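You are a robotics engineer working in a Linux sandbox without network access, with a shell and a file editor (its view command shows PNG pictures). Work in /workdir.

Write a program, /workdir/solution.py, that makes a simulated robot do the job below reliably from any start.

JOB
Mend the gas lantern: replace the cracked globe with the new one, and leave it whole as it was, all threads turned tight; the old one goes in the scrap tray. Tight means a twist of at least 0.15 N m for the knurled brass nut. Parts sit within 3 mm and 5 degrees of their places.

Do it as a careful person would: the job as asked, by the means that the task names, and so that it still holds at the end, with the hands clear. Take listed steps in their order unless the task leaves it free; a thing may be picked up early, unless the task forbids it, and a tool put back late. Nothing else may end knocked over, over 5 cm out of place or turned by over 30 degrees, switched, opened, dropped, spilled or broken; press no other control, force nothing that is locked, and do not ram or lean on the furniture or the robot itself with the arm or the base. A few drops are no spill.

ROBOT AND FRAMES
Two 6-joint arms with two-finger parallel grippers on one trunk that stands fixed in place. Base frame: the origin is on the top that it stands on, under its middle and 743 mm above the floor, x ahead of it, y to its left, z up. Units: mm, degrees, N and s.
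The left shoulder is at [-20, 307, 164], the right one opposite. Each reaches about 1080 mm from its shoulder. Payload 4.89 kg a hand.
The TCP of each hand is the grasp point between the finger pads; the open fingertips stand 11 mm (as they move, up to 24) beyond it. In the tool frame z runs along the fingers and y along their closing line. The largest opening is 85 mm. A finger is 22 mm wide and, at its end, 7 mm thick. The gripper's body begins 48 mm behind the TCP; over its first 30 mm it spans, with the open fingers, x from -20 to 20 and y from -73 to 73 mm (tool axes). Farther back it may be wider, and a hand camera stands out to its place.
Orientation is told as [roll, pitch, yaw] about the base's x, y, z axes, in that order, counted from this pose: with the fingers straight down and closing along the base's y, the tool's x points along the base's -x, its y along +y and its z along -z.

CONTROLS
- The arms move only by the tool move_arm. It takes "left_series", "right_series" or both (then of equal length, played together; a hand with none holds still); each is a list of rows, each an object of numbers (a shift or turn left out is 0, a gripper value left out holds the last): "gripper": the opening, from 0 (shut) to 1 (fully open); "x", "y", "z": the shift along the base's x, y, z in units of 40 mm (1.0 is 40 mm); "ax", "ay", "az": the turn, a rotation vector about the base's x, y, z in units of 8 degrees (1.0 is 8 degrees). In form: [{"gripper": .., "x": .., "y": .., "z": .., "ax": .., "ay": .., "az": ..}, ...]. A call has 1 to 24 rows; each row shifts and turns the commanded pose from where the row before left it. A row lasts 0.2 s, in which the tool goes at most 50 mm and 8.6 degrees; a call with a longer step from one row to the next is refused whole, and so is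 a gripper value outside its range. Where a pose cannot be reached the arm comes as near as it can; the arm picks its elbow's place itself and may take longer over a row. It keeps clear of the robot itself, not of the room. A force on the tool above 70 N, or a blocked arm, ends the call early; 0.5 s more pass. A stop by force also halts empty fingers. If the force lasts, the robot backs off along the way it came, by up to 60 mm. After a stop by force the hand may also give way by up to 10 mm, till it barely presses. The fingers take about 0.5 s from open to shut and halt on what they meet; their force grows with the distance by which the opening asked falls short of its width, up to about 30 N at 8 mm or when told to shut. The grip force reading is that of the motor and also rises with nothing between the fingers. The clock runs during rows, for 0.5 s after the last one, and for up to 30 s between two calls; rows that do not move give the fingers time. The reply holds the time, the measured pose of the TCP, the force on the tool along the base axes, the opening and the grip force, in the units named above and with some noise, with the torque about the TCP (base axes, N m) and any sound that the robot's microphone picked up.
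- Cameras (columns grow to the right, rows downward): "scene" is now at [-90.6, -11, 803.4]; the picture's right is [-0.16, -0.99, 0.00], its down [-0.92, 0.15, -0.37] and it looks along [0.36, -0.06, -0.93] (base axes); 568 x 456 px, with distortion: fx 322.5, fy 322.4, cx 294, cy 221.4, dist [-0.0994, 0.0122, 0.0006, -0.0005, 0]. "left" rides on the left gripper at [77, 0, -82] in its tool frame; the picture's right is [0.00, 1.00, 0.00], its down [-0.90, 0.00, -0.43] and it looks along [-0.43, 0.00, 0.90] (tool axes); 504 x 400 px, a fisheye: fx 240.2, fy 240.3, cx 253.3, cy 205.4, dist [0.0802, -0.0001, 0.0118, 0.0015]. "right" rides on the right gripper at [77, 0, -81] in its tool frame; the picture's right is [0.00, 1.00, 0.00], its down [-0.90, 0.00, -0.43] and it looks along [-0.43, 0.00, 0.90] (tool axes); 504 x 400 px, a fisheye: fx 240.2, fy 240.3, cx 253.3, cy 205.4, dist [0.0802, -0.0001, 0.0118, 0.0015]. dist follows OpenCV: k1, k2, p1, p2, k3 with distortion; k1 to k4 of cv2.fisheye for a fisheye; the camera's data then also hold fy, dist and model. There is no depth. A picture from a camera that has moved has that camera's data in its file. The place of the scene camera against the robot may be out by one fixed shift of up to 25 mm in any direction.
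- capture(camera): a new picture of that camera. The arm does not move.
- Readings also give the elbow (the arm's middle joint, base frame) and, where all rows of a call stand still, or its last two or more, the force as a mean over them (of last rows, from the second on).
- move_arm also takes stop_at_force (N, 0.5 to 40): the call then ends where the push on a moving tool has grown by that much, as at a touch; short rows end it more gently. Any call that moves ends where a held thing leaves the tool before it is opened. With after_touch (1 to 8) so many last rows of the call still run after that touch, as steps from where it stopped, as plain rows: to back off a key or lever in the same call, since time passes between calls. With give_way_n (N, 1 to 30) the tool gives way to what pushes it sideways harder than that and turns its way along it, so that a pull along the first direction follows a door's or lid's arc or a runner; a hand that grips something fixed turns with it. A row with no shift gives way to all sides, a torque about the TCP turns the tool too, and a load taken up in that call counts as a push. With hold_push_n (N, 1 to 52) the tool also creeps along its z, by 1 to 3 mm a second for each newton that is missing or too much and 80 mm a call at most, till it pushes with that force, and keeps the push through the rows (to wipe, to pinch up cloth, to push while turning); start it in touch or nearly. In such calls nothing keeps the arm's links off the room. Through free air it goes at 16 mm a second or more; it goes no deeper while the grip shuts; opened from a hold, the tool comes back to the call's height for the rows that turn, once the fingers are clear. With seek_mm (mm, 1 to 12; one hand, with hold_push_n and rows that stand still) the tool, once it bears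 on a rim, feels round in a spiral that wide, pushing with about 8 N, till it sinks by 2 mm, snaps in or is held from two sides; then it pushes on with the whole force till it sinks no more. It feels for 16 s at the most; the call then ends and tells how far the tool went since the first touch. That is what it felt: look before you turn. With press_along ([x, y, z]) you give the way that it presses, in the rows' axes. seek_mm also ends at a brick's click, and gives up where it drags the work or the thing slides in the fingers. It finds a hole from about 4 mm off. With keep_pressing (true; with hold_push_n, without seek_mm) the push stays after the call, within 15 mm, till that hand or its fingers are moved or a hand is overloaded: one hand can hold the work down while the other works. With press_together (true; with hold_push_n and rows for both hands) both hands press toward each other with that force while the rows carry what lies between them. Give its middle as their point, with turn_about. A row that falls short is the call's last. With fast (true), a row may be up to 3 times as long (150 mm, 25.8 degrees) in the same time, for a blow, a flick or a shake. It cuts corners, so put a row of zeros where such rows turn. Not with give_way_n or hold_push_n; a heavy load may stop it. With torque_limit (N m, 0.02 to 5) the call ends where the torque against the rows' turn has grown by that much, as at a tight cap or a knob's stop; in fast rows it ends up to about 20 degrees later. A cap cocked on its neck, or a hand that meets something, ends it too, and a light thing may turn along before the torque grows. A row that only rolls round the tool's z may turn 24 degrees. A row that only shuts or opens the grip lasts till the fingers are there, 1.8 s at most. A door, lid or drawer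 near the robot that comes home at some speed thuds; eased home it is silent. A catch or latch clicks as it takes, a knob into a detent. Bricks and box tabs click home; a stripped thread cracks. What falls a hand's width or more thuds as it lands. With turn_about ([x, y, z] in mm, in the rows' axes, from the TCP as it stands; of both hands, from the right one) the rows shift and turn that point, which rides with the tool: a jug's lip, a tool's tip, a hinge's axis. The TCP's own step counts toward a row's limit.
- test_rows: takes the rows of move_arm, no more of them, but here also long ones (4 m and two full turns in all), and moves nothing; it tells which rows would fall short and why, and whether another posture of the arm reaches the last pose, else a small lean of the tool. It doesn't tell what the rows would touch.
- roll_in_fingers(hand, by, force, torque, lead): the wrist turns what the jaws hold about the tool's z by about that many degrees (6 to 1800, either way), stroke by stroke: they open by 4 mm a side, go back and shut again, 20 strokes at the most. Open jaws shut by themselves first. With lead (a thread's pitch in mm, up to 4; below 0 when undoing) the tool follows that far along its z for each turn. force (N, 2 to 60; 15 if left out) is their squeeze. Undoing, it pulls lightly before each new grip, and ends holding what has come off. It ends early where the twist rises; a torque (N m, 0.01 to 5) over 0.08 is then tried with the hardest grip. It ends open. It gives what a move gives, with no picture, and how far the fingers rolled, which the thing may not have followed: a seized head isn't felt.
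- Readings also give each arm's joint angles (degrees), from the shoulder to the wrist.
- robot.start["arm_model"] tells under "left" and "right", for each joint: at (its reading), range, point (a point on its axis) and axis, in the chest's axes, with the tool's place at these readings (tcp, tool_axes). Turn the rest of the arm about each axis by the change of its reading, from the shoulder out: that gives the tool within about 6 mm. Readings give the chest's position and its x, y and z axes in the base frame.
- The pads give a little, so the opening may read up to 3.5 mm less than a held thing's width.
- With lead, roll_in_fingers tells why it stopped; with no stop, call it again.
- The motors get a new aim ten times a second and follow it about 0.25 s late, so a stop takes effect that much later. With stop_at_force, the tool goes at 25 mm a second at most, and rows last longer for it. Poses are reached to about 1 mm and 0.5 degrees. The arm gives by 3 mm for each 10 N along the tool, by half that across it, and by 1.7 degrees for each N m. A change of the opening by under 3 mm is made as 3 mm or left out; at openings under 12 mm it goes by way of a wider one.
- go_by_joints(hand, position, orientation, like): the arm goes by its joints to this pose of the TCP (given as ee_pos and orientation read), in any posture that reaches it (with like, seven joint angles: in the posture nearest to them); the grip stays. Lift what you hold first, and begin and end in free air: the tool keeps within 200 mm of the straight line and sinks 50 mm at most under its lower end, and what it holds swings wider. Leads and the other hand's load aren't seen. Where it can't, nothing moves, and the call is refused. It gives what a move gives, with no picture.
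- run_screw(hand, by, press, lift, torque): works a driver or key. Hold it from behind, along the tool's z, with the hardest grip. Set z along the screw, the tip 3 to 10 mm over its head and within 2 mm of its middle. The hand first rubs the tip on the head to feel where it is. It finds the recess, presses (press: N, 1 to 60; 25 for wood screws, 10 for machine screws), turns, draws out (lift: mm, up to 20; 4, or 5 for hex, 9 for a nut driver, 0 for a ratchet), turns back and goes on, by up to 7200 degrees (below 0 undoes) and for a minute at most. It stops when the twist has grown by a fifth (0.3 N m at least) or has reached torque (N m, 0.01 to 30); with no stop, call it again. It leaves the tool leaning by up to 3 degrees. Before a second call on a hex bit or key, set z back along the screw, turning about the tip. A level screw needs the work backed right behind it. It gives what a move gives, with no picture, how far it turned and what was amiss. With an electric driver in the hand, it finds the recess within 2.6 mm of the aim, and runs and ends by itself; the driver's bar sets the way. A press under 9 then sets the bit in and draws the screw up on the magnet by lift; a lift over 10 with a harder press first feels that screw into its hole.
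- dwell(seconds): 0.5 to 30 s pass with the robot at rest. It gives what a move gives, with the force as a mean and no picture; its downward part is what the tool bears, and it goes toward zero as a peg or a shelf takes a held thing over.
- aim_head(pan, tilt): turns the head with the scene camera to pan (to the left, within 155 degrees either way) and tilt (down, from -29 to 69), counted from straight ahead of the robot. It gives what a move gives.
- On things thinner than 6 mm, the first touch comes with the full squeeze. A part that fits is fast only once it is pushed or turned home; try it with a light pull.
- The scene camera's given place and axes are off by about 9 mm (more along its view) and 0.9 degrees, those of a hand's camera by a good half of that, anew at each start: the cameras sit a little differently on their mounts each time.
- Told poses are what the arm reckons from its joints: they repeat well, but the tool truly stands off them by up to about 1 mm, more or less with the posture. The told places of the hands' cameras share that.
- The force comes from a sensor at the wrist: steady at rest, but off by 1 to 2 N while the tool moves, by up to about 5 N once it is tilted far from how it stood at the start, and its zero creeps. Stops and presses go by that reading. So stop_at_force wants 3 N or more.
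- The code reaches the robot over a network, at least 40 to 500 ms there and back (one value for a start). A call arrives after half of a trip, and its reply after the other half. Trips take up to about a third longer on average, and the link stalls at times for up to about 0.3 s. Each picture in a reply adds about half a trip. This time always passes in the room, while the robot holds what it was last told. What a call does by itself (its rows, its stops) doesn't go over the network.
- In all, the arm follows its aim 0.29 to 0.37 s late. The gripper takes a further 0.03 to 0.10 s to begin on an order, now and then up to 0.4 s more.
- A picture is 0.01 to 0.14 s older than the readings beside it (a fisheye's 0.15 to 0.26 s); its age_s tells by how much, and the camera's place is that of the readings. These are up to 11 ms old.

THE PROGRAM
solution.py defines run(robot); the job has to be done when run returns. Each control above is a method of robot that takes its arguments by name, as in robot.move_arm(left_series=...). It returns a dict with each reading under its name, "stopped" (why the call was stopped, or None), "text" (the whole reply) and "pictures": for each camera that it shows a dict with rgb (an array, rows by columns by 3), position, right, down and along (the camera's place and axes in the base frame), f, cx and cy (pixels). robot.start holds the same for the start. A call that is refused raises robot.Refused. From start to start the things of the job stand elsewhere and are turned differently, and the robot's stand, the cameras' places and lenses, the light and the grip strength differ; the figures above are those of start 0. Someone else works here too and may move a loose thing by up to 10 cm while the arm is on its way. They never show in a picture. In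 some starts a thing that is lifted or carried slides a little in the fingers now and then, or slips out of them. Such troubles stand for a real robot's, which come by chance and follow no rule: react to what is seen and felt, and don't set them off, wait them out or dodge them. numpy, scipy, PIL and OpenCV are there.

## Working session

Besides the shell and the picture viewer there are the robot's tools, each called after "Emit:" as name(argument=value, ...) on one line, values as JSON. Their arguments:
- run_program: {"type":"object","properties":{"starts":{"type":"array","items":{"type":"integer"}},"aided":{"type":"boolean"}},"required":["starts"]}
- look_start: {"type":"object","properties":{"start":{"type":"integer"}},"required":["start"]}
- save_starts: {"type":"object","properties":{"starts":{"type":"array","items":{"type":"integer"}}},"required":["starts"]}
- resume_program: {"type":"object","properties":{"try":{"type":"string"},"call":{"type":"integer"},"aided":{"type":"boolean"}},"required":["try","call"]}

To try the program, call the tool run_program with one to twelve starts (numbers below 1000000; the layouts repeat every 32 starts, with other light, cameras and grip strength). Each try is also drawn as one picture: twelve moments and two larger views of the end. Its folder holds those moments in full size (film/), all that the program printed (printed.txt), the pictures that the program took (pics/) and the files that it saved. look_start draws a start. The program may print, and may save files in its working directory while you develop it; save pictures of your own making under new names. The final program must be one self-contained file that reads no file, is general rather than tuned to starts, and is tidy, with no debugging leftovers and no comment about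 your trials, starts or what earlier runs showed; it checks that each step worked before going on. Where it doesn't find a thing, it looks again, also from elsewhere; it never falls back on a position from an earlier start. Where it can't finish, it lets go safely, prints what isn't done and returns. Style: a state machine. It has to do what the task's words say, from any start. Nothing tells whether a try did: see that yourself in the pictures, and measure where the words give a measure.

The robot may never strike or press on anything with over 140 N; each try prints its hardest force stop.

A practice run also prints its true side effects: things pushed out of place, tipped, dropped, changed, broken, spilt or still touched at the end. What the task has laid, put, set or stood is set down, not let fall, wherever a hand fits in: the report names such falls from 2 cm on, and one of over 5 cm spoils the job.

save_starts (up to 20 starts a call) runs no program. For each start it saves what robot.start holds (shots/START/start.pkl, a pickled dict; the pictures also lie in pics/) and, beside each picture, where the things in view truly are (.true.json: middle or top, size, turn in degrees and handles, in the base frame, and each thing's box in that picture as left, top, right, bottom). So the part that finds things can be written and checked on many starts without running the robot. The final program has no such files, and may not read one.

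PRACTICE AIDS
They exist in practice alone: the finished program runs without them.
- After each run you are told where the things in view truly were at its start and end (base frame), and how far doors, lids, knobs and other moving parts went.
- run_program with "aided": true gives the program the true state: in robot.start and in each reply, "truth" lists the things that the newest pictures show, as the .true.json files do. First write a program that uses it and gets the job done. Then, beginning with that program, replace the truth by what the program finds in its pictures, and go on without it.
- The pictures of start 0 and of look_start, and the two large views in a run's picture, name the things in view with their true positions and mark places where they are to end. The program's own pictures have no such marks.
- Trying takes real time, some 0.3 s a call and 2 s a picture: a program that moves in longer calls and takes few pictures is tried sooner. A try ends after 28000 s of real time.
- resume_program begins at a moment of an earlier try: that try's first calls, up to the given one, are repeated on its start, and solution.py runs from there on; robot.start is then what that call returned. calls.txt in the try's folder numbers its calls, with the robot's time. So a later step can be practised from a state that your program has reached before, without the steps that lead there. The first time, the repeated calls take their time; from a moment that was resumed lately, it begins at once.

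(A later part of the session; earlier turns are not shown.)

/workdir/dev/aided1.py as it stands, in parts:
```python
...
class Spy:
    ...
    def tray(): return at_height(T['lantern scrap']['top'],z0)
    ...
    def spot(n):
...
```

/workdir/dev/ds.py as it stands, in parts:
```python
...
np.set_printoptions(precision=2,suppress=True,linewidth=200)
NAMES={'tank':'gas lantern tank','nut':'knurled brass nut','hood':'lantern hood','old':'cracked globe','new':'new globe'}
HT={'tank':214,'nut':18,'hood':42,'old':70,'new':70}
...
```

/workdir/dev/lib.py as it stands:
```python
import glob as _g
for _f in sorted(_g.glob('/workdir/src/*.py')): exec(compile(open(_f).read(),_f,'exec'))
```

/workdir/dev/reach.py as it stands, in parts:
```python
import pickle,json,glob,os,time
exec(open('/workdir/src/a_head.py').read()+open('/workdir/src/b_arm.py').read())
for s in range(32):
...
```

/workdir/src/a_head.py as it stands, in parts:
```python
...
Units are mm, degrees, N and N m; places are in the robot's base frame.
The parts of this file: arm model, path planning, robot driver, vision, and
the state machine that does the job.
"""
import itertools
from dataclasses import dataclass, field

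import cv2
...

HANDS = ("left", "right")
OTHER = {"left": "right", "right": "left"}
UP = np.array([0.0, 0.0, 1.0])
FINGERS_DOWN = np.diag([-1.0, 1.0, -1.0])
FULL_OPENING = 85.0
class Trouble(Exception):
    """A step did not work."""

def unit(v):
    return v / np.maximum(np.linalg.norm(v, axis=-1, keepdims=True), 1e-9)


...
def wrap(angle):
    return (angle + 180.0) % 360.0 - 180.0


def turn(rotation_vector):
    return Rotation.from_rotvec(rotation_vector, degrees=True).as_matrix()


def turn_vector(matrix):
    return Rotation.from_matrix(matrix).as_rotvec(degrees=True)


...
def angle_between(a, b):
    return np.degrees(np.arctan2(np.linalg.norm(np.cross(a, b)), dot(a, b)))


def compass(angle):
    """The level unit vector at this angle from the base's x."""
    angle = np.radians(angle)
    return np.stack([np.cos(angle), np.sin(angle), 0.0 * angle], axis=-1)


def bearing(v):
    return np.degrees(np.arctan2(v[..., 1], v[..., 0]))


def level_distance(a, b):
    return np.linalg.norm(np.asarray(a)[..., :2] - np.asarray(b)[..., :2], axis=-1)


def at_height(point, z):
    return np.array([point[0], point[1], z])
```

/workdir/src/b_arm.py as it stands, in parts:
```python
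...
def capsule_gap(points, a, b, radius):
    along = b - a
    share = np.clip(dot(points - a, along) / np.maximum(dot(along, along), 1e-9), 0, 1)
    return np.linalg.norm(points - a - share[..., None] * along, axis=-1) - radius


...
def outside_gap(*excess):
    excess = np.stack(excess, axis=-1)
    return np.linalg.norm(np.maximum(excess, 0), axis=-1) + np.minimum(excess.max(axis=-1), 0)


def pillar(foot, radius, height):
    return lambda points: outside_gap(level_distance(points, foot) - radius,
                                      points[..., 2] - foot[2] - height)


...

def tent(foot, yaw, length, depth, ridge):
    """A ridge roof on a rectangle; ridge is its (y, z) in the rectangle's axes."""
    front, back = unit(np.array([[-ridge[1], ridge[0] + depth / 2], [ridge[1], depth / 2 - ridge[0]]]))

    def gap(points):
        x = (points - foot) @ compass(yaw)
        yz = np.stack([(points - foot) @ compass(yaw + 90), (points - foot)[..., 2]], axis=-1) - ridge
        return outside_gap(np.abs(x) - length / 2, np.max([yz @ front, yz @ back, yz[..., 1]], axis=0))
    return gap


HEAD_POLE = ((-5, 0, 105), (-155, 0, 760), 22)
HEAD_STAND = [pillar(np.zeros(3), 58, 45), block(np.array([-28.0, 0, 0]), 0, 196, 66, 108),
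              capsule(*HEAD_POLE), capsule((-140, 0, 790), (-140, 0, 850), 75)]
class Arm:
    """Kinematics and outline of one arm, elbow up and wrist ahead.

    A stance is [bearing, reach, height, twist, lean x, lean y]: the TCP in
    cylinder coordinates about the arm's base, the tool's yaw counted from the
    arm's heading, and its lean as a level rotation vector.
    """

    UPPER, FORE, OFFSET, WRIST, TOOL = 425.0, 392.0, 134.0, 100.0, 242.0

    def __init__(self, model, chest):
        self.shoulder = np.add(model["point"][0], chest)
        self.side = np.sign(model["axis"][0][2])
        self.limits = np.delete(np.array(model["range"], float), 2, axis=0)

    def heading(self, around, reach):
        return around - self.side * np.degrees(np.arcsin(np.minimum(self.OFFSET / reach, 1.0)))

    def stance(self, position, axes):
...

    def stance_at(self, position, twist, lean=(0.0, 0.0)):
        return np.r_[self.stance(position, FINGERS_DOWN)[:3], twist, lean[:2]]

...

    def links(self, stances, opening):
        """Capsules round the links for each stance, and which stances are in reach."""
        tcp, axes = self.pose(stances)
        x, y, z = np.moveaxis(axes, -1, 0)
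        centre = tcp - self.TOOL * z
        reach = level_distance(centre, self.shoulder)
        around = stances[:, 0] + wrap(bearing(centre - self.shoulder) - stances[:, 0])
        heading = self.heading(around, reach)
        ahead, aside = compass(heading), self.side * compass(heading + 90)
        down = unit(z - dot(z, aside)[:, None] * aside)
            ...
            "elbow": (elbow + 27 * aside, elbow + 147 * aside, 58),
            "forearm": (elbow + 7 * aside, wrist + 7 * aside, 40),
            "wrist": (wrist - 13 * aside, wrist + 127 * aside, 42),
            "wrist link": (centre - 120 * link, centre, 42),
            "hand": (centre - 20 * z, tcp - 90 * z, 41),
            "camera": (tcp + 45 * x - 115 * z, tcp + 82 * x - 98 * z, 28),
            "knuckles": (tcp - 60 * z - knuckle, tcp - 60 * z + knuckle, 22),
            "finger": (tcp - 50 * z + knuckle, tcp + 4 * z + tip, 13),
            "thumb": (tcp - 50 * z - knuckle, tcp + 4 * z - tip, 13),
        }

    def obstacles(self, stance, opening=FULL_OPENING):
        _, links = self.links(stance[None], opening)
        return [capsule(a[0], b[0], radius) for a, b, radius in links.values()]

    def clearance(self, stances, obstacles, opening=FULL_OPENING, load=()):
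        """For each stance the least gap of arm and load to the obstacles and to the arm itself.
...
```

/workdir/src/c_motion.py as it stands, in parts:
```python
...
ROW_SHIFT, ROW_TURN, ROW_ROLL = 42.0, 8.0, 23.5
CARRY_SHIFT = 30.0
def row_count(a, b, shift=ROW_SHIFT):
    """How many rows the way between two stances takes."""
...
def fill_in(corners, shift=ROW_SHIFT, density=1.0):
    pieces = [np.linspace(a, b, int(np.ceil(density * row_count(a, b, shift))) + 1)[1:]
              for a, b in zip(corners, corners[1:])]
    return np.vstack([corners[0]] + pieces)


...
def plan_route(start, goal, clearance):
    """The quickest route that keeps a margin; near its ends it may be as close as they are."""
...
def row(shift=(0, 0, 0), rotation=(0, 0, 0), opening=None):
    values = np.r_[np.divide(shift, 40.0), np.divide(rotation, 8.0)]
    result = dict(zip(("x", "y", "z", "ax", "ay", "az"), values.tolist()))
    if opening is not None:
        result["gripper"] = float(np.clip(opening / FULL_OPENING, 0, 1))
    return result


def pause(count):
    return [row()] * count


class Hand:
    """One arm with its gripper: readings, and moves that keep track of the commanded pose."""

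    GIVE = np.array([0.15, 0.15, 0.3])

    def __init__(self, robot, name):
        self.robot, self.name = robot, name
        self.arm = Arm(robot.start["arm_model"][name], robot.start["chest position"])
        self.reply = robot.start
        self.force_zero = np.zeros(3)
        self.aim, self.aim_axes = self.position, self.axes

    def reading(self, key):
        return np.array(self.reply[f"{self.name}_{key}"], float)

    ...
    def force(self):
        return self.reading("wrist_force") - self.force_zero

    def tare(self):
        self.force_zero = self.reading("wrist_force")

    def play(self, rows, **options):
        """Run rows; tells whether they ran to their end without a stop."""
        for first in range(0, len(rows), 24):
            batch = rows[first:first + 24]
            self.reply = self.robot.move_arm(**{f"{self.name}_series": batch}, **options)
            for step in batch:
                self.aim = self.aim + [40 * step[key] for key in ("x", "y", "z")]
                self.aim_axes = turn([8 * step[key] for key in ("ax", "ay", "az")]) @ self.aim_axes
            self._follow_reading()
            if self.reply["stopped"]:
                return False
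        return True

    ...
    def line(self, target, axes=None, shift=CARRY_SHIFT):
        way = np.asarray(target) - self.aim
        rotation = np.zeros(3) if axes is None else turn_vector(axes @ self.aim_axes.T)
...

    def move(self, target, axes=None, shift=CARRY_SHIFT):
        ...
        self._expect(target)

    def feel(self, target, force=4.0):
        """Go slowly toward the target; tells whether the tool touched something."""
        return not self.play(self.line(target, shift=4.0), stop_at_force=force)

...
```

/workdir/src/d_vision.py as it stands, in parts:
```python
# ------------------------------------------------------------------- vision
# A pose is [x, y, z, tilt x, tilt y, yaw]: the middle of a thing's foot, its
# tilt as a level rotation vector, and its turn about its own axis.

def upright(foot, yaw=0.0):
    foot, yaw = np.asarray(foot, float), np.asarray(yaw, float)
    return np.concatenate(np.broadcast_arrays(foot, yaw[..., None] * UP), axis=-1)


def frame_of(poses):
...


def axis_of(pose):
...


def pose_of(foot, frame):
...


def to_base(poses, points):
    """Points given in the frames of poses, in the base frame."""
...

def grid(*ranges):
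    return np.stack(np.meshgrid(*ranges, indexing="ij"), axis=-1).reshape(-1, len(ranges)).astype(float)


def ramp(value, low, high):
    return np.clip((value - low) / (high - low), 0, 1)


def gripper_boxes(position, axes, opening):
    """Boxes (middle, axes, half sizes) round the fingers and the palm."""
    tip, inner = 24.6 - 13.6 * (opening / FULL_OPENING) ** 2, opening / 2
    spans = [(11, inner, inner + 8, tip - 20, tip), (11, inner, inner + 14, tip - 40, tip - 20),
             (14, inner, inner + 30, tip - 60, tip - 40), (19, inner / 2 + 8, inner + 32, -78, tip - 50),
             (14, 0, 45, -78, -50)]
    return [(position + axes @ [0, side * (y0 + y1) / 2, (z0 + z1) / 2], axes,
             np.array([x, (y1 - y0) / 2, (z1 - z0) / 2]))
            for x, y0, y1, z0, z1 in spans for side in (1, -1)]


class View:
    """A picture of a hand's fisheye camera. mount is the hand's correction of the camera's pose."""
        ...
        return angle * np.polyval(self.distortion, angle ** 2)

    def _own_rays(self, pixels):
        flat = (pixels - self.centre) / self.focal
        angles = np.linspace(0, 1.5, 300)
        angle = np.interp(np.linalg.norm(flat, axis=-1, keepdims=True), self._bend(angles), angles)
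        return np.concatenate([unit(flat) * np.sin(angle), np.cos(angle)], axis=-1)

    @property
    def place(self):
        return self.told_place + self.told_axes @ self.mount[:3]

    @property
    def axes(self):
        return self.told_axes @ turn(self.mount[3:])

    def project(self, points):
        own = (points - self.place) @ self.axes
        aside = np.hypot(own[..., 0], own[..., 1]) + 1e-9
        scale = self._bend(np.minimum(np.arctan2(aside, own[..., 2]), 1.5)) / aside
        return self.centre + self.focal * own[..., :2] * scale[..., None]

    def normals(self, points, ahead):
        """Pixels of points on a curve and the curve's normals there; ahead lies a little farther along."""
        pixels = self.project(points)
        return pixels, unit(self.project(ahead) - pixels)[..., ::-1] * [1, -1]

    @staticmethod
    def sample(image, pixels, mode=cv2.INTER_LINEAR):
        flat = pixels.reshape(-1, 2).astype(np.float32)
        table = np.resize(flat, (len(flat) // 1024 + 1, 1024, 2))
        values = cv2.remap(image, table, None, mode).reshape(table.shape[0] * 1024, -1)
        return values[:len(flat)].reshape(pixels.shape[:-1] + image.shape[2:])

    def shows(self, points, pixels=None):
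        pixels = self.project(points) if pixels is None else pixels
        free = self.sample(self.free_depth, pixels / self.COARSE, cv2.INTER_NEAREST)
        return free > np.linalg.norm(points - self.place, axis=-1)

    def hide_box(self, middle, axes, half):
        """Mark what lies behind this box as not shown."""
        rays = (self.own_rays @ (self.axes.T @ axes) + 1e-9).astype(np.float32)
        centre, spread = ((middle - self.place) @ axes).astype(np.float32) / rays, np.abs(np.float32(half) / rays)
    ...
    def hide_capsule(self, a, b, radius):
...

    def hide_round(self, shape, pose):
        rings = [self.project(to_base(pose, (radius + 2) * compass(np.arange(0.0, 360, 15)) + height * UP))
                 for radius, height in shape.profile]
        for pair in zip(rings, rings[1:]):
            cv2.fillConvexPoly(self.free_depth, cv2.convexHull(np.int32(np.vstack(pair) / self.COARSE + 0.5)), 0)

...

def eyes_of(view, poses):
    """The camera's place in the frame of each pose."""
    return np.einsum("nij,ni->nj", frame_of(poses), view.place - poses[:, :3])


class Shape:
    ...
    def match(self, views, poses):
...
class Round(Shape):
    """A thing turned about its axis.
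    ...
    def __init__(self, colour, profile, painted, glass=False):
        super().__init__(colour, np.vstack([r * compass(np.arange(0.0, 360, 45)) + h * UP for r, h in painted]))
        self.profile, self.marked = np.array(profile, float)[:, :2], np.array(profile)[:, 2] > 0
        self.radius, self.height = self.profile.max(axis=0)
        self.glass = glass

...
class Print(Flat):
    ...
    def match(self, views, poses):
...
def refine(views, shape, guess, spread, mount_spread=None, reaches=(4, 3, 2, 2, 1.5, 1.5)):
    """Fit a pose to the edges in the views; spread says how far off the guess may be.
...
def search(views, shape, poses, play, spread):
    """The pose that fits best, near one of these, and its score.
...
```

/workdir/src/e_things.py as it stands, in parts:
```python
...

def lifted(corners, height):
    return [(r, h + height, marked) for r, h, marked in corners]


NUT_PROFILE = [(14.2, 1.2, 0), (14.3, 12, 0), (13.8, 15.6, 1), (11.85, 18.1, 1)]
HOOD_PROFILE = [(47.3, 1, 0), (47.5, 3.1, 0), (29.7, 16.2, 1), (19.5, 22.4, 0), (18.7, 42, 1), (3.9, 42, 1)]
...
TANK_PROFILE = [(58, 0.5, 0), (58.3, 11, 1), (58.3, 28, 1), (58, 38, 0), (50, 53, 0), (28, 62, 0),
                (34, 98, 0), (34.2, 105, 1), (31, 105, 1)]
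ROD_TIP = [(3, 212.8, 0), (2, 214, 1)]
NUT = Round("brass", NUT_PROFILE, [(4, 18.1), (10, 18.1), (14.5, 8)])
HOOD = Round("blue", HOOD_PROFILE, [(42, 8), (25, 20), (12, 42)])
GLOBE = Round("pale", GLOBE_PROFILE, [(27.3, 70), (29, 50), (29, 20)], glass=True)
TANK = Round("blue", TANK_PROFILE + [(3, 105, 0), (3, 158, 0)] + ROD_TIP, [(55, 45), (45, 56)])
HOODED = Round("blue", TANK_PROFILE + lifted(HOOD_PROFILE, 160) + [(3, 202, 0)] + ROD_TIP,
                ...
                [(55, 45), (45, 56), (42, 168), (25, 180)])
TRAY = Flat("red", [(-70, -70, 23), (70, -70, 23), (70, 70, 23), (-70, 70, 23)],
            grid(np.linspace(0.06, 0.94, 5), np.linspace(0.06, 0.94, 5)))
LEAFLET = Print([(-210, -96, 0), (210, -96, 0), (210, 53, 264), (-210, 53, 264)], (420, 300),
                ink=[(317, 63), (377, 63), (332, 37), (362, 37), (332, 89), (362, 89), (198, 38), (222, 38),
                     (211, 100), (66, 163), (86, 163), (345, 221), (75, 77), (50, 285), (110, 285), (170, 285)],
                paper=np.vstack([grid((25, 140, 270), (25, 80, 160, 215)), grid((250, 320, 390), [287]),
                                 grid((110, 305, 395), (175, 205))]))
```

```bash
cd /workdir && mkdir -p old && cp -r src old/src_v1 && python - <<'EOF'
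import re
def sub(path, old, new):
    s=open(path).read(); assert s.count(old)==1, (path, old, s.count(old)); open(path,'w').write(s.replace(old,new))
def cut(path, start, end):
    s=open(path).read(); i=s.index(start); j=len(s) if end is None else s.index(end,i); open(path,'w').write(s[:i]+s[j:]); return s[i:j]
# head
sub('src/a_head.py','''The parts of this file: arm model, path planning, robot driver, vision, and
the state machine that does the job.
"""
import itertools
from dataclasses import dataclass, field
''','''The parts of this file: geometry, arm model, path planning, robot driver,
vision, the scene, getting about in it, and the state machine of the job.
"""
import copy
import itertools
from dataclasses import dataclass, field
from enum import Enum
''')
sub('src/a_head.py','''HANDS = ("left", "right")
OTHER = {"left": "right", "right": "left"}
''','')
sub('src/a_head.py','''def unit(v):''','''# ----------------------------------------------------------------- geometry

def unit(v):''')
cut('src/d_vision.py','# A pose is [x','\ndef upright')
poses=cut('src/d_vision.py','def upright','def grid')
g=cut('src/d_vision.py','def grid','def ramp')
open('src/a_head.py','a').write('\n\n'+g+'''def ring(radius, height=0.0, count=8):
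    return radius * compass(np.arange(count) * 360 / count) + height * UP


# A pose is [x, y, z, tilt x, tilt y, yaw]: the middle of a thing's foot, its
# tilt as a level rotation vector, and its turn about its own axis.
# A hold is the tool's position and axes in the frame of a thing.

'''+poses+'''def hold_of(pose, position, axes):
    frame = frame_of(pose)
    return frame.T @ (position - pose[:3]), frame.T @ axes


def tool_at(pose, hold):
    """The tool's position and axes when it has this hold on a thing in this pose."""
    frame = frame_of(pose)
    return pose[:3] + frame @ hold[0], frame @ hold[1]
''')
# arm
sub('src/b_arm.py','''def tent(''','''def fence(foot, yaw, width, height):
    """Thin walls round a square."""
    def gap(points):
        out = np.maximum(np.abs((points - foot) @ compass(yaw)), np.abs((points - foot) @ compass(yaw + 90)))
        return outside_gap(np.abs(out - width / 2) - 2, points[..., 2] - foot[2] - height)
    return gap


def tent(''')
sub('src/b_arm.py','def tent(foot, yaw, length, depth, ridge):','def tent(foot, yaw, length, depth, ridge, margin):')
sub('src/b_arm.py','yz[..., 1]], axis=0))','yz[..., 1]], axis=0)) - margin')
sub('src/b_arm.py','(-155, 0, 760), 22)','(-155, 0, 760), 25)')
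sub('src/b_arm.py','''100.0, 242.0
''','''100.0, 242.0
    KEEP_OFF = 34.0
''')
sub('src/b_arm.py','''    def stance_at(self, position, twist, lean=(0.0, 0.0)):
        return np.r_[self.stance(position, FINGERS_DOWN)[:3], twist, lean[:2]]''','''    def stance_at(self, position, twist):
        return np.r_[self.stance(position, FINGERS_DOWN)[:3], twist, 0, 0]''')
sub('src/b_arm.py','''    def links(self, stances, opening):
        """Capsules round the links for each stance, and which stances are in reach."""''','''    def links(self, stances, opening, load=()):
        """Which stances are in reach, and for each stance the capsules round links and load.

        load: capsules in the tool's frame.
        """''')
sub('src/b_arm.py','''tcp + 4 * z - tip, 13),
''','''tcp + 4 * z - tip, 13),
            **{f"load {i}": (tcp + axes @ a, tcp + axes @ b, radius) for i, (a, b, radius) in enumerate(load)},
''')
cut('src/b_arm.py','    def obstacles(self',None)
open('src/b_arm.py','a').write('''    def clearance(self, stances, obstacles, limbs, opening, load=()):
        """For each stance the room left to the obstacles, to the other arm's limbs and to the arm itself.

        The controller keeps links KEEP_OFF apart; what is left beyond that counts threefold.
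        """
        in_reach, links = self.links(np.atleast_2d(stances), opening, load)
        centres, radii, order = [], [], []
        for index, (a, b, radius) in enumerate(list(links.values())[1:], start=1):
            count = 2 + int(np.linalg.norm(b[0] - a[0]) / (0.8 * radius))
            centres.append(np.linspace(a, b, count, axis=1))
            radii += [radius] * count
            order += [index] * count
        centres, radii, order = np.concatenate(centres, axis=1), np.array(radii), np.array(order)
        to_links = [capsule_gap(centres, *limb) - radii for limb in limbs]
        for name, first in (("column", "wrist"), ("shoulder", "wrist"), ("upper arm", "wrist"), ("forearm", "hand")):
            a, b, radius = links[name]
            far = order >= list(links).index(first)
            to_links.append(capsule_gap(centres[:, far], a[:, None], b[:, None], radius) - radii[far])
        gaps = [obstacle(centres) - radii for obstacle in obstacles] + [3 * (gap - self.KEEP_OFF) for gap in to_links]
        return np.where(in_reach, np.min([gap.min(axis=1) for gap in gaps], axis=0), -200.0)
''')
# motion
sub('src/c_motion.py','''        self.force_zero = np.zeros(3)
        self.aim, self.aim_axes = self.position, self.axes
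''','''        self.force_zero, self.twist_zero = np.zeros(3), 0.0
        self.aim, self.aim_axes = self.position, self.axes
        self.free_height = self.aim[2]
        self.mount, self.calibrated = np.zeros(6), False
        self.part = self.hold = None
''')
sub('src/c_motion.py','''    def tare(self):
        self.force_zero = self.reading("wrist_force")
''','''    @property
    def twist(self):
        return self.reading("torque")[2] - self.twist_zero

    @property
    def held_pose(self):
        frame = self.axes @ self.hold[1].T
        return pose_of(self.position - frame @ self.hold[0], frame)

    @property
    def load(self):
        """Capsules across the foot of the held part, in the tool's frame."""
        if self.part is None:
            return []
        ends = (ring(self.part.shape.radius - 8, 10) - self.hold[0]) @ self.hold[1]
        return [(a, b, 12) for a, b in zip(ends[:4], ends[4:])]

    def limbs(self, stances):
        """Capsules round arm and load in these stances, from the fixed column outward."""
        _, links = self.arm.links(np.atleast_2d(stances), self.opening, self.load)
        return [(a, b, radius) for starts, ends, radius in links.values() for a, b in zip(starts, ends)]

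    def rest(self):
        """Stand still a moment in free air, and take force and twist as zero."""
        self.reply = self.robot.dwell(seconds=0.5)
        self.force_zero, self.twist_zero = self.reading("wrist_force"), self.reading("torque")[2]
''')
cut('src/c_motion.py','    def feel(self',None)
open('src/c_motion.py','a').write('''    def feel(self, target, force=5.0, shift=4.0):
        """Go slowly toward the target; tells whether the tool touched something."""
        return not self.play(self.line(target, shift=shift), stop_at_force=force)

    def _steps(self, stances):
        positions, axes = self.arm.pose(stances)
        return zip(np.diff(positions, axis=0), (turn_vector(b @ a.T) for a, b in zip(axes, axes[1:])), axes[:, :, 2])

    def can_follow(self, corners):
        stances = fill_in(corners)
        stances = stances[np.linspace(0, len(stances) - 1, np.clip(len(stances), 2, 25)).round().astype(int)]
        rows = [row(way, rotation) for way, rotation, _ in self._steps(stances)]
        return f"{self.name} hand would fall short" not in self.robot.test_rows(**{f"{self.name}_series": rows})

    def follow(self, corners):
        rows = []
        for way, rotation, along in self._steps(fill_in(corners, CARRY_SHIFT if self.part else ROW_SHIFT)):
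            only_rolls = np.linalg.norm(way) < 1e-6 and abs(unit(rotation) @ along) > 0.9999
            count = 1 + int(max(np.linalg.norm(way) / 48, np.linalg.norm(rotation) / (23.9 if only_rolls else 8.4)))
            rows += [row(way / count, rotation / count)] * count
        self.play(rows)
        self.free_height = self.aim[2]
        self._expect(self.arm.pose(corners[-1])[0])

    def _expect(self, target):
        if self.reply["stopped"] or np.linalg.norm(self.position - target) > 6:
            raise Trouble(f"the {self.name} hand did not get where it was sent")

    def settle(self):
        """Come in to the aim anew where friction in the joints has left the tool short of it."""
        target, step = self.aim, np.array([3.0, 3.0, 2.0])
        for gain in (0.0, 1.0, 0.5):
            if level_distance(self.position, target) > 0.5:
                self.play([row(step), row(), row(gain * (target - self.position) - step)])
                self.aim, step = target, step * [1, -1, 1]

    def rise(self):
        """Go straight back up to where the last way through free air ended."""
        self.move(at_height(self.aim, max(self.aim[2], self.free_height)), shift=20.0)

    def grip(self, opening):
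        self.play([row(opening=opening)])

    def spans(self, part):
        return abs(self.opening - part.width) < 4.5

    def clamp(self, part):
        """Squeeze a part fully, yet so that empty fingers would stay apart."""
        self.grip(part.width - 14)
        if not self.spans(part):
            raise Trouble(f"the fingers did not close on the {part.name}")

    def note_hold(self, part):
        self.part, self.hold = part, hold_of(part.pose, self.position, self.axes)

    def let_go(self, opening):
        """Take the push off, then open."""
        self.play([row((self.position[2] - self.aim[2]) * UP), row(), row(opening=opening)])
        self.part = self.hold = None
        if self.opening < min(opening, FULL_OPENING) - 4:
            self.grip(opening)

    def roll(self, angle, step=ROW_ROLL, rise=0.0):
        """Rows that turn the tool about its own axis, anticlockwise as seen from behind it."""
        count = 1 + int(abs(angle) / step)
        back = -self.aim_axes[:, 2]
        return [row(rise / count * back, angle / count * back)] * count
''')
# vision
cut('src/d_vision.py','    def hide_round','def eyes_of')
sub('src/d_vision.py','def eyes_of','''    def behind(self, things):
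        """A copy of the view in which what lies behind these round things is not shown."""
        view = copy.copy(self)
        for thing in things:
            rings = [to_base(thing.pose, ring(radius + 2, height, 24)) for radius, height in thing.shape.profile]
            for band in map(np.vstack, zip(rings, rings[1:])):
                outline = cv2.convexHull(np.int32(self.project(band) / self.COARSE + 0.5))
                depth = float(np.linalg.norm(band - self.place, axis=1).min())
                view.free_depth = np.minimum(view.free_depth, cv2.fillConvexPoly(view.free_depth.copy(), outline, depth))
        return view


def eyes_of''')
sub('src/d_vision.py','np.vstack([r * compass(np.arange(0.0, 360, 45)) + h * UP for r, h in painted])','np.vstack([ring(radius, height) for radius, height in painted])')
cut('src/e_things.py','TANK = Round','TRAY = Flat')
sub('src/e_things.py','''def lifted(corners, height):
    return [(r, h + height, marked) for r, h, marked in corners]


''','''GLOBE_SEAT, HOOD_SEAT, NUT_TIGHT, NUT_LOOSE, ROD_TOP = 98.0, 160.0, 202.0, 208.0, 214.0
THREAD_PITCH = 1.0
TRAY_WIDTH, TRAY_HEIGHT, TRAY_FLOOR = 138.0, 28.0, 4.0

''')
open('src/e_things.py','a').write('''

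def lifted(profile, rise):
    return [(radius, height + rise, marked) for radius, height, marked in profile]


def lantern_shape(with_hood, nut_height):
    """The lantern at a stage of the work; nut_height is None while the nut is off."""
    painted = [(55, 45), (45, 56), (42, HOOD_SEAT + 8), (25, HOOD_SEAT + 20)]
    if not with_hood:
        return Round("blue", TANK_PROFILE + [(3, 105, 0), (3, 158, 0)] + ROD_TIP, painted[:2])
    hooded = TANK_PROFILE + lifted(HOOD_PROFILE, HOOD_SEAT)
    if nut_height is None:
        return Round("blue", hooded + [(3, NUT_TIGHT, 0)] + ROD_TIP, painted)
    return Round("blue", hooded[:-1] + lifted(NUT_PROFILE, max(nut_height, NUT_TIGHT)), painted)
''')
EOF
sed -i 's/def twist(self):/def torque(self):/; s/twist_zero/torque_zero/g; s/take force and twist as zero/take force and torque as zero/' src/c_motion.py
cat > src/f_scene.py <<'EOF'


# -------------------------------------------------------------------- scene

@dataclass(eq=False)
class Thing:
    """What is known of a thing.

    step: spacing of the grid on which it is searched for.
    freedom: how far a fit may change its height, its tilt and its yaw.
    scores: the least match at which it counts as still in its place, and as found in a new one.
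    views: while it is lost, the pictures taken since.
    """
    name: str
    shape: Shape
    step: float
    freedom: tuple
    scores: tuple
    pose: np.ndarray = None
    lost: bool = False
    views: list = field(default_factory=list)

    @property
    def top(self):
        return self.pose[:3] + self.shape.patches[:, 2].max() * axis_of(self.pose)

    def fit(self, views, centre, radius, step, rises=(0,), freedom=None):
        """The pose round centre that fits the views best, and its score."""
        height, tilt, yaw = np.maximum(freedom or self.freedom, 0.01)
        across = step * np.arange(-(radius // step), radius // step + 1)
        poses = centre + grid(across, across, rises, [0], [0], range(0, 90, 15) if yaw > 1 else [0])
        return search(views, self.shape, poses, [0.7 * step, 0.7 * step, 0.7 * height, 1.2 * tilt, 1.2 * tilt, 3 * yaw],
                      [3, 3, height, tilt, tilt, yaw])


@dataclass(eq=False)
class Part(Thing):
    """A part of the lantern: its width in the fingers, the TCP's height over its foot, its foot's over the table."""
    width: float = 0.0
    grip_height: float = 0.0
    seat: float = 0.0

    @property
    def opening(self):
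        return self.width + 24

    def hold(self, pitch):
        """The hold from above, with the tool pitched about the fingers' closing line."""
        axes = turn([0, pitch, 0]) @ FINGERS_DOWN
        pads = self.grip_height - 15 + 9 * abs(np.sin(np.radians(pitch)))
        return pads * UP - 15 * axes[:, 2], axes


class Scene:
    """Where the things are, as far as pictures and touch have told."""

    MIDDLE, EXTENT = np.array([200.0, 0.0, 0.0]), 520

    def __init__(self):
        self.table = 0.0
        self.lantern = Thing("lantern", lantern_shape(True, NUT_TIGHT), 8, (0, 0, 0), (0.2, 0.27))
        self.tray = Thing("scrap tray", TRAY, 12, (0, 0, 3), (0.3, 0.5))
        self.nut = Part("nut", NUT, 5, (3, 4, 0), (0.2, 0.38), width=28, grip_height=28, seat=NUT_LOOSE)
        self.hood = Part("hood", HOOD, 6, (3, 1.5, 0), (0.2, 0.28), width=36, grip_height=45, seat=HOOD_SEAT)
        self.old_globe, self.new_globe = (
            Part(name, GLOBE, 6, (3, 6, 0), (0.18, 0.42), width=58, grip_height=73, seat=GLOBE_SEAT)
            for name in ("cracked globe", "new globe"))
        self.parts = [self.nut, self.hood, self.old_globe, self.new_globe]
        self.mounted = {self.old_globe: GLOBE_SEAT, self.hood: HOOD_SEAT, self.nut: NUT_TIGHT}
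        self.leaflet = None
        self.overview = []

    @property
    def things(self):
        return [self.lantern, self.tray] + self.parts

    def known(self, things):
        return [thing for thing in things if thing.pose is not None]

    def on_axis(self, height):
        return at_height(self.lantern.pose, self.table + height)

    def restack(self):
        """Bring the mounted parts' poses and the lantern's look in line with their heights."""
        for part, height in self.mounted.items():
            part.pose = upright(self.on_axis(height))
        self.lantern.shape = lantern_shape(self.hood in self.mounted, self.mounted.get(self.nut))

    def mount(self, part, height):
        self.mounted[part] = height
        self.restack()

    def is_seated(self, part):
        return self.mounted.get(part, np.inf) <= part.seat

    def in_tray(self, part):
        offset = (part.pose[:3] - self.tray.pose[:3]) @ frame_of(self.tray.pose)
        return np.abs(offset[:2]).max() < TRAY_WIDTH / 2 - 22 and offset[2] < TRAY_HEIGHT / 2

    def lift_at(self, pose):
        """How far a part in this pose has to go straight up to be in free air."""
        on_rod = level_distance(pose, self.lantern.pose) < 20
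        return max(self.table + ROD_TOP + 30 - pose[2], 45.0) if on_rod else 55.0

    def obstacles(self, without=()):
        found = HEAD_STAND + ([self.leaflet] if self.leaflet else [])
        for thing in self.known(thing for thing in self.things if thing not in without):
            if thing is self.lantern:
                found += [pillar(thing.pose, *size) for size in ((60, 62), (38, 108), (12, ROD_TOP))]
            elif thing is self.tray:
                found.append(fence(thing.pose[:3], thing.pose[5], TRAY_WIDTH, TRAY_HEIGHT))
            else:
                found.append(pillar(thing.top, thing.shape.radius + level_distance(thing.top, thing.pose), 0))
        return found

    def spot_lantern(self, views):
        """Find the lantern roughly, in pictures of cameras whose mounts are not yet measured."""
        across = range(-self.EXTENT, self.EXTENT, 8)
        poses = upright(self.MIDDLE + grid(across, across, [self.table]))
        pose, score = max((search([view], self.lantern.shape, poses, [6, 6, 14, 0, 0, 0], None) for view in views),
                          key=lambda found: found[1])
        self.lantern.lost = score < 0.25
        if not self.lantern.lost:
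            self.lantern.pose = upright(at_height(pose, self.table))
            self.restack()
        return not self.lantern.lost

    def spot_leaflet(self, views, margin):
        """Note the leaflet's stand as an obstacle, if the views show one."""
        places = grid(range(-400, 700, 20), range(-500, 501, 20), [self.table], range(-180, 180, 8))
        pose, score = search([view.behind(self.known([self.lantern])) for view in views], LEAFLET,
                             upright(places[:, :3], places[:, 3]), [14, 14, 5, 0, 0, 5], None)
        if score > 0.42:
            self.leaflet = tent(at_height(pose, self.table), pose[5], 420, 193, (53, 264), margin)

    def fit_mount(self, views):
        """Fit the mount of a camera, and the lantern's place, to views of the lantern from several sides."""
        mount, shape = views[0].mount, self.lantern.shape
        mount[:] = 0
        poses = upright(self.on_axis(0) + grid(range(-36, 37, 6), range(-36, 37, 6), range(-30, 31, 10)))
        fits = [(view, *search([view], shape, poses, [4, 4, 6, 0, 0, 0], [5, 5, 5, 0.01, 0.01, 0.01]))
                for view in views]
        weights = np.repeat([max(score, 0.01) ** 4 for _, _, score in fits], 3)
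        terms = np.vstack([np.hstack([np.eye(3, 2), -view.told_axes]) for view, _, _ in fits])
        seen = np.concatenate([pose[:3] - self.table * UP for _, pose, _ in fits])
        x, y, *mount[:3] = np.linalg.lstsq(weights[:, None] * terms, weights * seen, rcond=None)[0]
        pose = refine(views, shape, upright([x, y, self.table]), [10, 10, 0.01, 0.01, 0.01, 0.01],
                      mount_spread=[4, 4, 8, 0.4, 0.4, 0.4])
        if min(shape.match([view], pose[None])[0] for view in views) < self.lantern.scores[1]:
            mount[:] = 0
            self.lose(self.lantern)
            raise Trouble("the pictures of the lantern do not agree")
        self.lantern.pose = pose
        self.restack()

    def lose(self, thing, views=()):
        thing.lost, thing.views = True, list(views)

    def locate(self, thing, views, anywhere=False):
        """Search for a thing in its place, round it, or on the whole table; tells whether it was found."""
        others = [other for other in [self.lantern] + self.parts
                  if other is not thing and not other.lost and not (thing is self.lantern and other in self.mounted)]
        clear = [view.behind(self.known(others)) for view in views]
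        rises = (0, 5) if thing in self.parts else (0,)
        fits = []
        if anywhere:
            fits.append(thing.fit(clear, upright(self.MIDDLE + self.table * UP), self.EXTENT, thing.step))
        if thing.pose is not None:
            centre = np.r_[at_height(thing.pose, self.table), thing.pose[3:]]
            fits += [thing.fit(clear, centre, 12, 3, rises), thing.fit(clear, centre, 130, thing.step * 0.7)]
        if thing in self.parts and thing.pose is not None and level_distance(thing.pose, self.lantern.pose) < 30:
            fits.append(self.fit_on_lantern(thing, views))
        pose, score = max(fits, key=lambda found: found[1])
        moved = thing.pose is None or level_distance(pose, thing.pose) > 12
        if score < thing.scores[int(moved)]:
            return False
        self.accept(thing, pose)
        return True

    def fit_on_lantern(self, part, views):
        rises = (-6, -3, 0, 3, 6) if part is self.nut else (0, 3, 6)
        return part.fit(views, upright(self.on_axis(part.seat)), 2, 2, rises, freedom=(3, 0, 0))

    def accept(self, thing, pose):
        thing.pose, thing.lost, thing.views = pose, False, []
        self.mounted.pop(thing, None)
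        height = pose[2] - self.table
        if height > GLOBE_SEAT / 2:
            self.mounted[thing] = thing.seat if abs(height - thing.seat) < 3 else height
        elif angle_between(axis_of(pose), UP) < 3:
            thing.pose = upright(at_height(thing.top, self.table + (height if height > 2 else 0)), pose[5])
        self.restack()

    def tray_spots(self):
        offsets = np.vstack([TRAY_FLOOR * UP, ring(24, TRAY_FLOOR)])
        return upright(to_base(self.tray.pose, offsets))

    def table_spots(self, part, arm_bases):
        """Roomy places for a part on bare table among the things that stand on it, the best first."""
        stands = [(base, 66) for base in arm_bases] + [(np.zeros(3), 58), (self.lantern.pose[:3], 58),
                                                       (self.tray.pose[:3], 70), (self.new_globe.pose[:3], 29)]
        hull = cv2.convexHull(np.vstack([foot + ring(radius) for foot, radius in stands])[:, :2].astype(np.float32))
        across = range(-self.EXTENT, self.EXTENT, 20)
        spots = self.MIDDLE + grid(across, across, [self.table])
        inside = np.array([cv2.pointPolygonTest(hull, spot[:2].tolist(), True) for spot in spots]) - part.shape.radius
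        room = np.min([gap(spots) for gap in self.obstacles([part]) + [pillar(base, 90, 0) for base in arm_bases]],
                      axis=0) - part.shape.radius
        patch = spots[:, None] + np.vstack([ring(part.shape.radius + 12), ring(part.shape.radius / 2)])
        bare = np.max([view.shows(patch) * view.sample(view.colours["wood"], view.project(patch))
                       for view in self.overview], axis=0).mean(axis=1)
        merit = (np.minimum(room, 60) + 0.5 * np.minimum(inside, 50) + 100 * bare
                 - 0.05 * level_distance(spots, self.lantern.pose))
        return upright(spots[[i for i in np.argsort(-merit) if inside[i] > -10 and room[i] > 8][:40:2]])
EOF
cat > src/g_rig.py <<'EOF'


# ------------------------------------------------------------ getting about

@dataclass
class Option:
    """A way to work at a place: the hand travels to the first stance and works through the others."""
    cost: float
    hand: Hand
    stances: list
    pose: np.ndarray = None
    hold: tuple = None


def raised(stance, lift):
    return stance + [0, 0, lift, 0, 0, 0]


class Rig:
    """Both arms in the scene: takes pictures, and goes places without touching anything."""

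    LEAST_ROOM, AMPLE_ROOM = 3.0, 30.0

    def __init__(self, robot, scene):
        self.robot, self.scene = robot, scene
        self.hands = [Hand(robot, name) for name in ("left", "right")]
        self.active = self.hands[0]
        self.random, self.variety = np.random.default_rng(0), 0.0

    def other(self, hand):
        return self.hands[hand is self.hands[0]]

    def look(self, hand):
        """A picture of the hand's camera, with what the robot hides in it marked."""
        hand.rest()
        if hand.part:
            hand.part.pose = hand.held_pose
        view = View(self.robot.capture(camera=hand.name)["pictures"][hand.name], hand.mount)
        for middle, axes, half in gripper_boxes(hand.position, hand.axes, hand.opening):
            view.hide_box(middle, axes, half + (1.5 if hand.calibrated else 7))
        other = self.other(hand)
        for limb in hand.limbs(hand.stance)[:3] + other.limbs(other.stance) + [HEAD_POLE]:
            view.hide_capsule(*limb)
        for middle, half in HEAD_FOOT:
            view.hide_box(np.array(middle), np.eye(3), half)
        return view

    def room(self, hand, stances, without=(), opening=None, load=()):
        """Clearance of the stances, supposing that the other arm makes way."""
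        other = self.other(hand)
        return hand.arm.clearance(np.array(stances), self.scene.obstacles([*without, hand.part]),
                                  other.limbs(other.stance)[:1], opening or hand.opening, load)

    def effort(self, hand, stance, room):
        """The cost of working in a stance; after setbacks it varies, so that the next try differs."""
        return (max(self.AMPLE_ROOM - room, 0) + 0.2 * row_count(hand.stance, stance)
                + self.random.uniform(0, self.variety))

    def options(self, hand, part, pose, hold, spin_cost=0.0):
        """The ways to have a hold on a part in this pose, with the hold spun about the part's axis."""
        scene, spins = self.scene, np.arange(-180, 180, 15)
        holds = [tool_at(upright(np.zeros(3), spin), hold) for spin in spins]
        stances = np.array([hand.arm.stance(*tool_at(pose, spun)) for spun in holds])
        without = [part, scene.lantern, *scene.mounted] if level_distance(pose, scene.lantern.pose) < 20 else [part]
        lift = scene.lift_at(pose)
        rooms = np.min([self.room(hand, raised(stances, share * lift), without, part.opening)
                        for share in (0, 0.5, 1)], axis=0)
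        return [Option(self.effort(hand, stance, room) + spin_cost * abs(spin), hand,
                       [raised(stance, lift), stance], pose, spun)
                for spin, spun, stance, room in zip(spins, holds, stances, rooms)
                if room >= self.LEAST_ROOM and abs(stance[3]) < 170]

    def free_arc(self, hand, heights, opening):
        """The widest range of twists that the hand has over the lantern at all these heights."""
        scene, twists = self.scene, np.arange(-160.0, 161, 10)
        rooms = np.min([self.room(hand, [hand.arm.stance_at(scene.on_axis(height), twist) for twist in twists],
                                  [scene.lantern, *scene.mounted], opening) for height in heights], axis=0)
        runs = itertools.groupby(zip(twists, rooms), key=lambda pair: pair[1] >= 3 * self.LEAST_ROOM)
        run = max((list(run) for free, run in runs if free), key=len, default=[(0.0, 0.0)])
        return run[0][0], run[-1][0], np.median([room for _, room in run])

    def go(self, options, sight=()):
        """Travel to the cheapest option to which there is a way, and return that option."""
        options = sorted(options, key=lambda option: option.cost)
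        for option in options[:2] + options[3:40:4]:
            if self.travel(option.hand, option.stances, sight):
                return option
        raise Trouble("there is no free way for the hand")

    def travel(self, hand, stances, sight=()):
        """Go to the first stance if the way there and on through the others is free; tells whether it was.

        sight: capsules that the other arm should get out of, too.
        """
        route = plan_route(hand.stance, stances[0], lambda tried: self.room(hand, tried, load=hand.load))
        if route is None:
            return False
        whole = route + stances[1:]
        if not (self.make_way(hand, fill_in(whole, density=0.7), sight) and hand.can_follow(whole)):
            return False
        self.active = hand
        hand.follow(route)
        return True

    def slip_past(self, hand, stance):
        """Go to a stance while the other arm stays as it is; tells whether there was a way."""
        other, obstacles = self.other(hand), self.scene.obstacles()
        limbs = other.limbs(other.stance)
        route = plan_route(hand.stance, stance, lambda tried: hand.arm.clearance(tried, obstacles, limbs, hand.opening))
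        if route is None or not hand.can_follow(route):
            return False
        hand.follow(route)
        return True

    def make_way(self, hand, stances, sight):
        """Park the other arm clear of these stances, best where it is clear of the later work too."""
        idle, scene, swept = self.other(hand), self.scene, hand.limbs(stances)

        def room(tried, limbs, obstacles=()):
            return idle.arm.clearance(tried, obstacles, limbs, idle.opening)

        free = room(idle.stance, swept)[0] >= min(20, room(idle.stance, [])[0])
        if free and room(idle.stance, sight)[0] >= min(0, room(idle.stance, [])[0]):
            return True
        berths = grid(range(-160, 161, 20), (220, 320, 450), (430, 560, 680), [idle.stance[3]], [0], [0])
        berths[:, 0] -= idle.arm.heading(0, berths[:, 1])
        later = [hand.arm.stance_at(thing.top + rise * UP, twist) for thing in scene.known(scene.things)
                 for rise in (20, 150) for twist in (-120, 0, 120)]
        needed = room(berths, swept, scene.obstacles())
        wished = np.minimum(room(berths, hand.limbs(later + [stances[-1]])), 60) + 3 * np.minimum(room(berths, sight), 0)
        costs = ([row_count(idle.stance, berth) for berth in berths] + 0.03 * berths[:, 1]
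                 - 0.5 * np.minimum(needed, 50) - 0.1 * wished)
        best = [i for i in np.argsort(costs) if needed[i] > 10][:20]
        return any(self.slip_past(idle, berths[i]) for i in best) or free

    def look_from_above(self, target):
        """Bring a camera over a place on the table and take a picture."""
        hands = [hand for hand in self.hands if hand.calibrated] or self.hands
        hands = [hand for hand in hands if hand.part] or hands
        target, options = at_height(target, self.scene.table), []
        heights = (400, 480) if self.scene.lantern.lost or hands[0].part else (290, 400)
        views = grid((-80, 0, 80), (-80, 0, 80), heights, range(-150, 151, 60))
        for hand in hands:
            if not hand.part and hand.opening < FULL_OPENING - 5:
                hand.grip(FULL_OPENING)
            stances = [hand.arm.stance_at(target + view[:3], view[3]) for view in views]
            for view, stance, room in zip(views, stances, self.room(hand, stances, load=hand.load)):
                if room > 10 and row_count(hand.stance, stance) > 3:
                    far = 0.1 * (np.hypot(*view[:2]) + view[2])
                    options.append(Option(self.effort(hand, stance, room) + far, hand, [stance]))
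        return self.look(self.go(options, [(target, target + 300 * UP, 50)]).hand)
EOF
python - <<'EOF'
s=open('/workdir/src/b_arm.py').read()
s=s.replace('HEAD_STAND = [','HEAD_FOOT = [((-28, 0, 85), (98, 33, 23)), ((0, 0, 25), (42, 42, 35))]\nHEAD_STAND = [')
open('/workdir/src/b_arm.py','w').write(s)
EOF
cat > src/h_job.py <<'EOF'


# ------------------------------------------------------------------- skills

class Worker:
    """The handwork that the job is made of. Each skill raises Trouble where it does not work."""

    LOOKOUTS = [(200, -280), (200, 280), (200, 0), (0, -200), (0, 200), (420, -220), (420, 220)]

    def __init__(self, robot):
        self.scene = Scene()
        self.rig = Rig(robot, self.scene)

    def glance_round(self, hand):
        """Pictures from where the hand is: straight down, then ever farther across the table."""
        views = [self.rig.look(hand)]
        wrist, facing = hand.aim + Arm.TOOL * UP, bearing(-hand.aim)
        level = hand.arm.stance_at(hand.aim, np.clip(wrap(facing - hand.arm.heading(*hand.stance[:2])), -165, 165))
        for lean in (0, 22, 45):
            axes = turn(lean * compass(facing - 90)) @ hand.arm.pose(level)[1]
            if self.rig.slip_past(hand, hand.arm.stance(wrist + Arm.TOOL * axes[:, 2], axes)):
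                views.append(self.rig.look(hand))
        self.rig.slip_past(hand, level)
        return views

    def arcs_over_lantern(self, hands, heights, opening):
        """For each hand that can turn over the lantern (cost, hand, least twist, most twist), the best first."""
        found = []
        for hand in hands:
            low, high, room = self.rig.free_arc(hand, heights, opening)
            if high - low >= 60:
                stance = hand.arm.stance_at(self.scene.on_axis(heights[0]), hand.stance[3])
                found.append((self.rig.effort(hand, stance, room) - 0.2 * (high - low), hand, low, high))
        if not found:
            raise Trouble("no hand has room to turn over the lantern")
        return sorted(found, key=lambda arc: arc[0])

    def calibrate(self, hands):
        """Measure the camera mount of one of these hands on the lantern; returns the hand and its views."""
        _, hand, low, high = self.arcs_over_lantern(hands, (275, 400), FULL_OPENING)[0]
        twists = (low + high) / 2 + np.array([-1, 0, 1]) * min(120, (high - low) / 2)
        hand.grip(FULL_OPENING)
        views = []
        for height, twist in zip(np.repeat([400, 275], 3), [*twists, *twists[::-1]]):
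            self.rig.go([Option(0, hand, [hand.arm.stance_at(self.scene.on_axis(height), twist)])])
            views.append(self.rig.look(hand))
        self.scene.fit_mount(views)
        return hand, views

    def touch_nut(self, hand):
        """Take the table's height from a touch of the shut fingertips on the lantern's nut."""
        scene, height = self.scene, NUT_TIGHT + NUT.height + fingertip_depth(0)
        hand.grip(0)
        stance = hand.arm.stance_at(scene.on_axis(height - 18), hand.stance[3])
        self.rig.go([Option(0, hand, [raised(stance, 45), stance])])
        if not hand.feel(scene.on_axis(height - 18), force=4.0, shift=2.5):
            scene.lose(scene.lantern)
            raise Trouble("the fingers did not meet the lantern's top")
        scene.table = hand.position[2] - height
        hand.rise()

    def hunt(self, thing):
        """Look for a thing from above its last place, and then from all over the table."""
        scene = self.scene
        targets = list(self.LOOKOUTS)
        if thing.pose is not None:
            targets = [thing.pose] * 2 + sorted(targets, key=lambda target: level_distance(target, thing.pose))
        for count, target in enumerate(targets):
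            try:
                view = self.rig.look_from_above(target)
            except Trouble:
                continue
            thing.views = thing.views[-5:] + [view]
            if (scene.locate(thing, thing.views, anywhere=thing.pose is None or count > 0)
                    if self.rig.active.calibrated else scene.spot_lantern([view])):
                return
        scene.lose(thing)
        raise Trouble(f"the {thing.name} is not to be seen")

    def confirm(self, thing, view, tolerance):
        """Check that a thing is where it was, and return the little that it is off by."""
        thing = self.scene.lantern if thing in self.scene.mounted else thing
        before = thing.top
        if not self.scene.locate(thing, [view]):
            self.scene.lose(thing, [view])
            raise Trouble(f"the {thing.name} is no longer in its place")
        if level_distance(thing.top, before) > tolerance:
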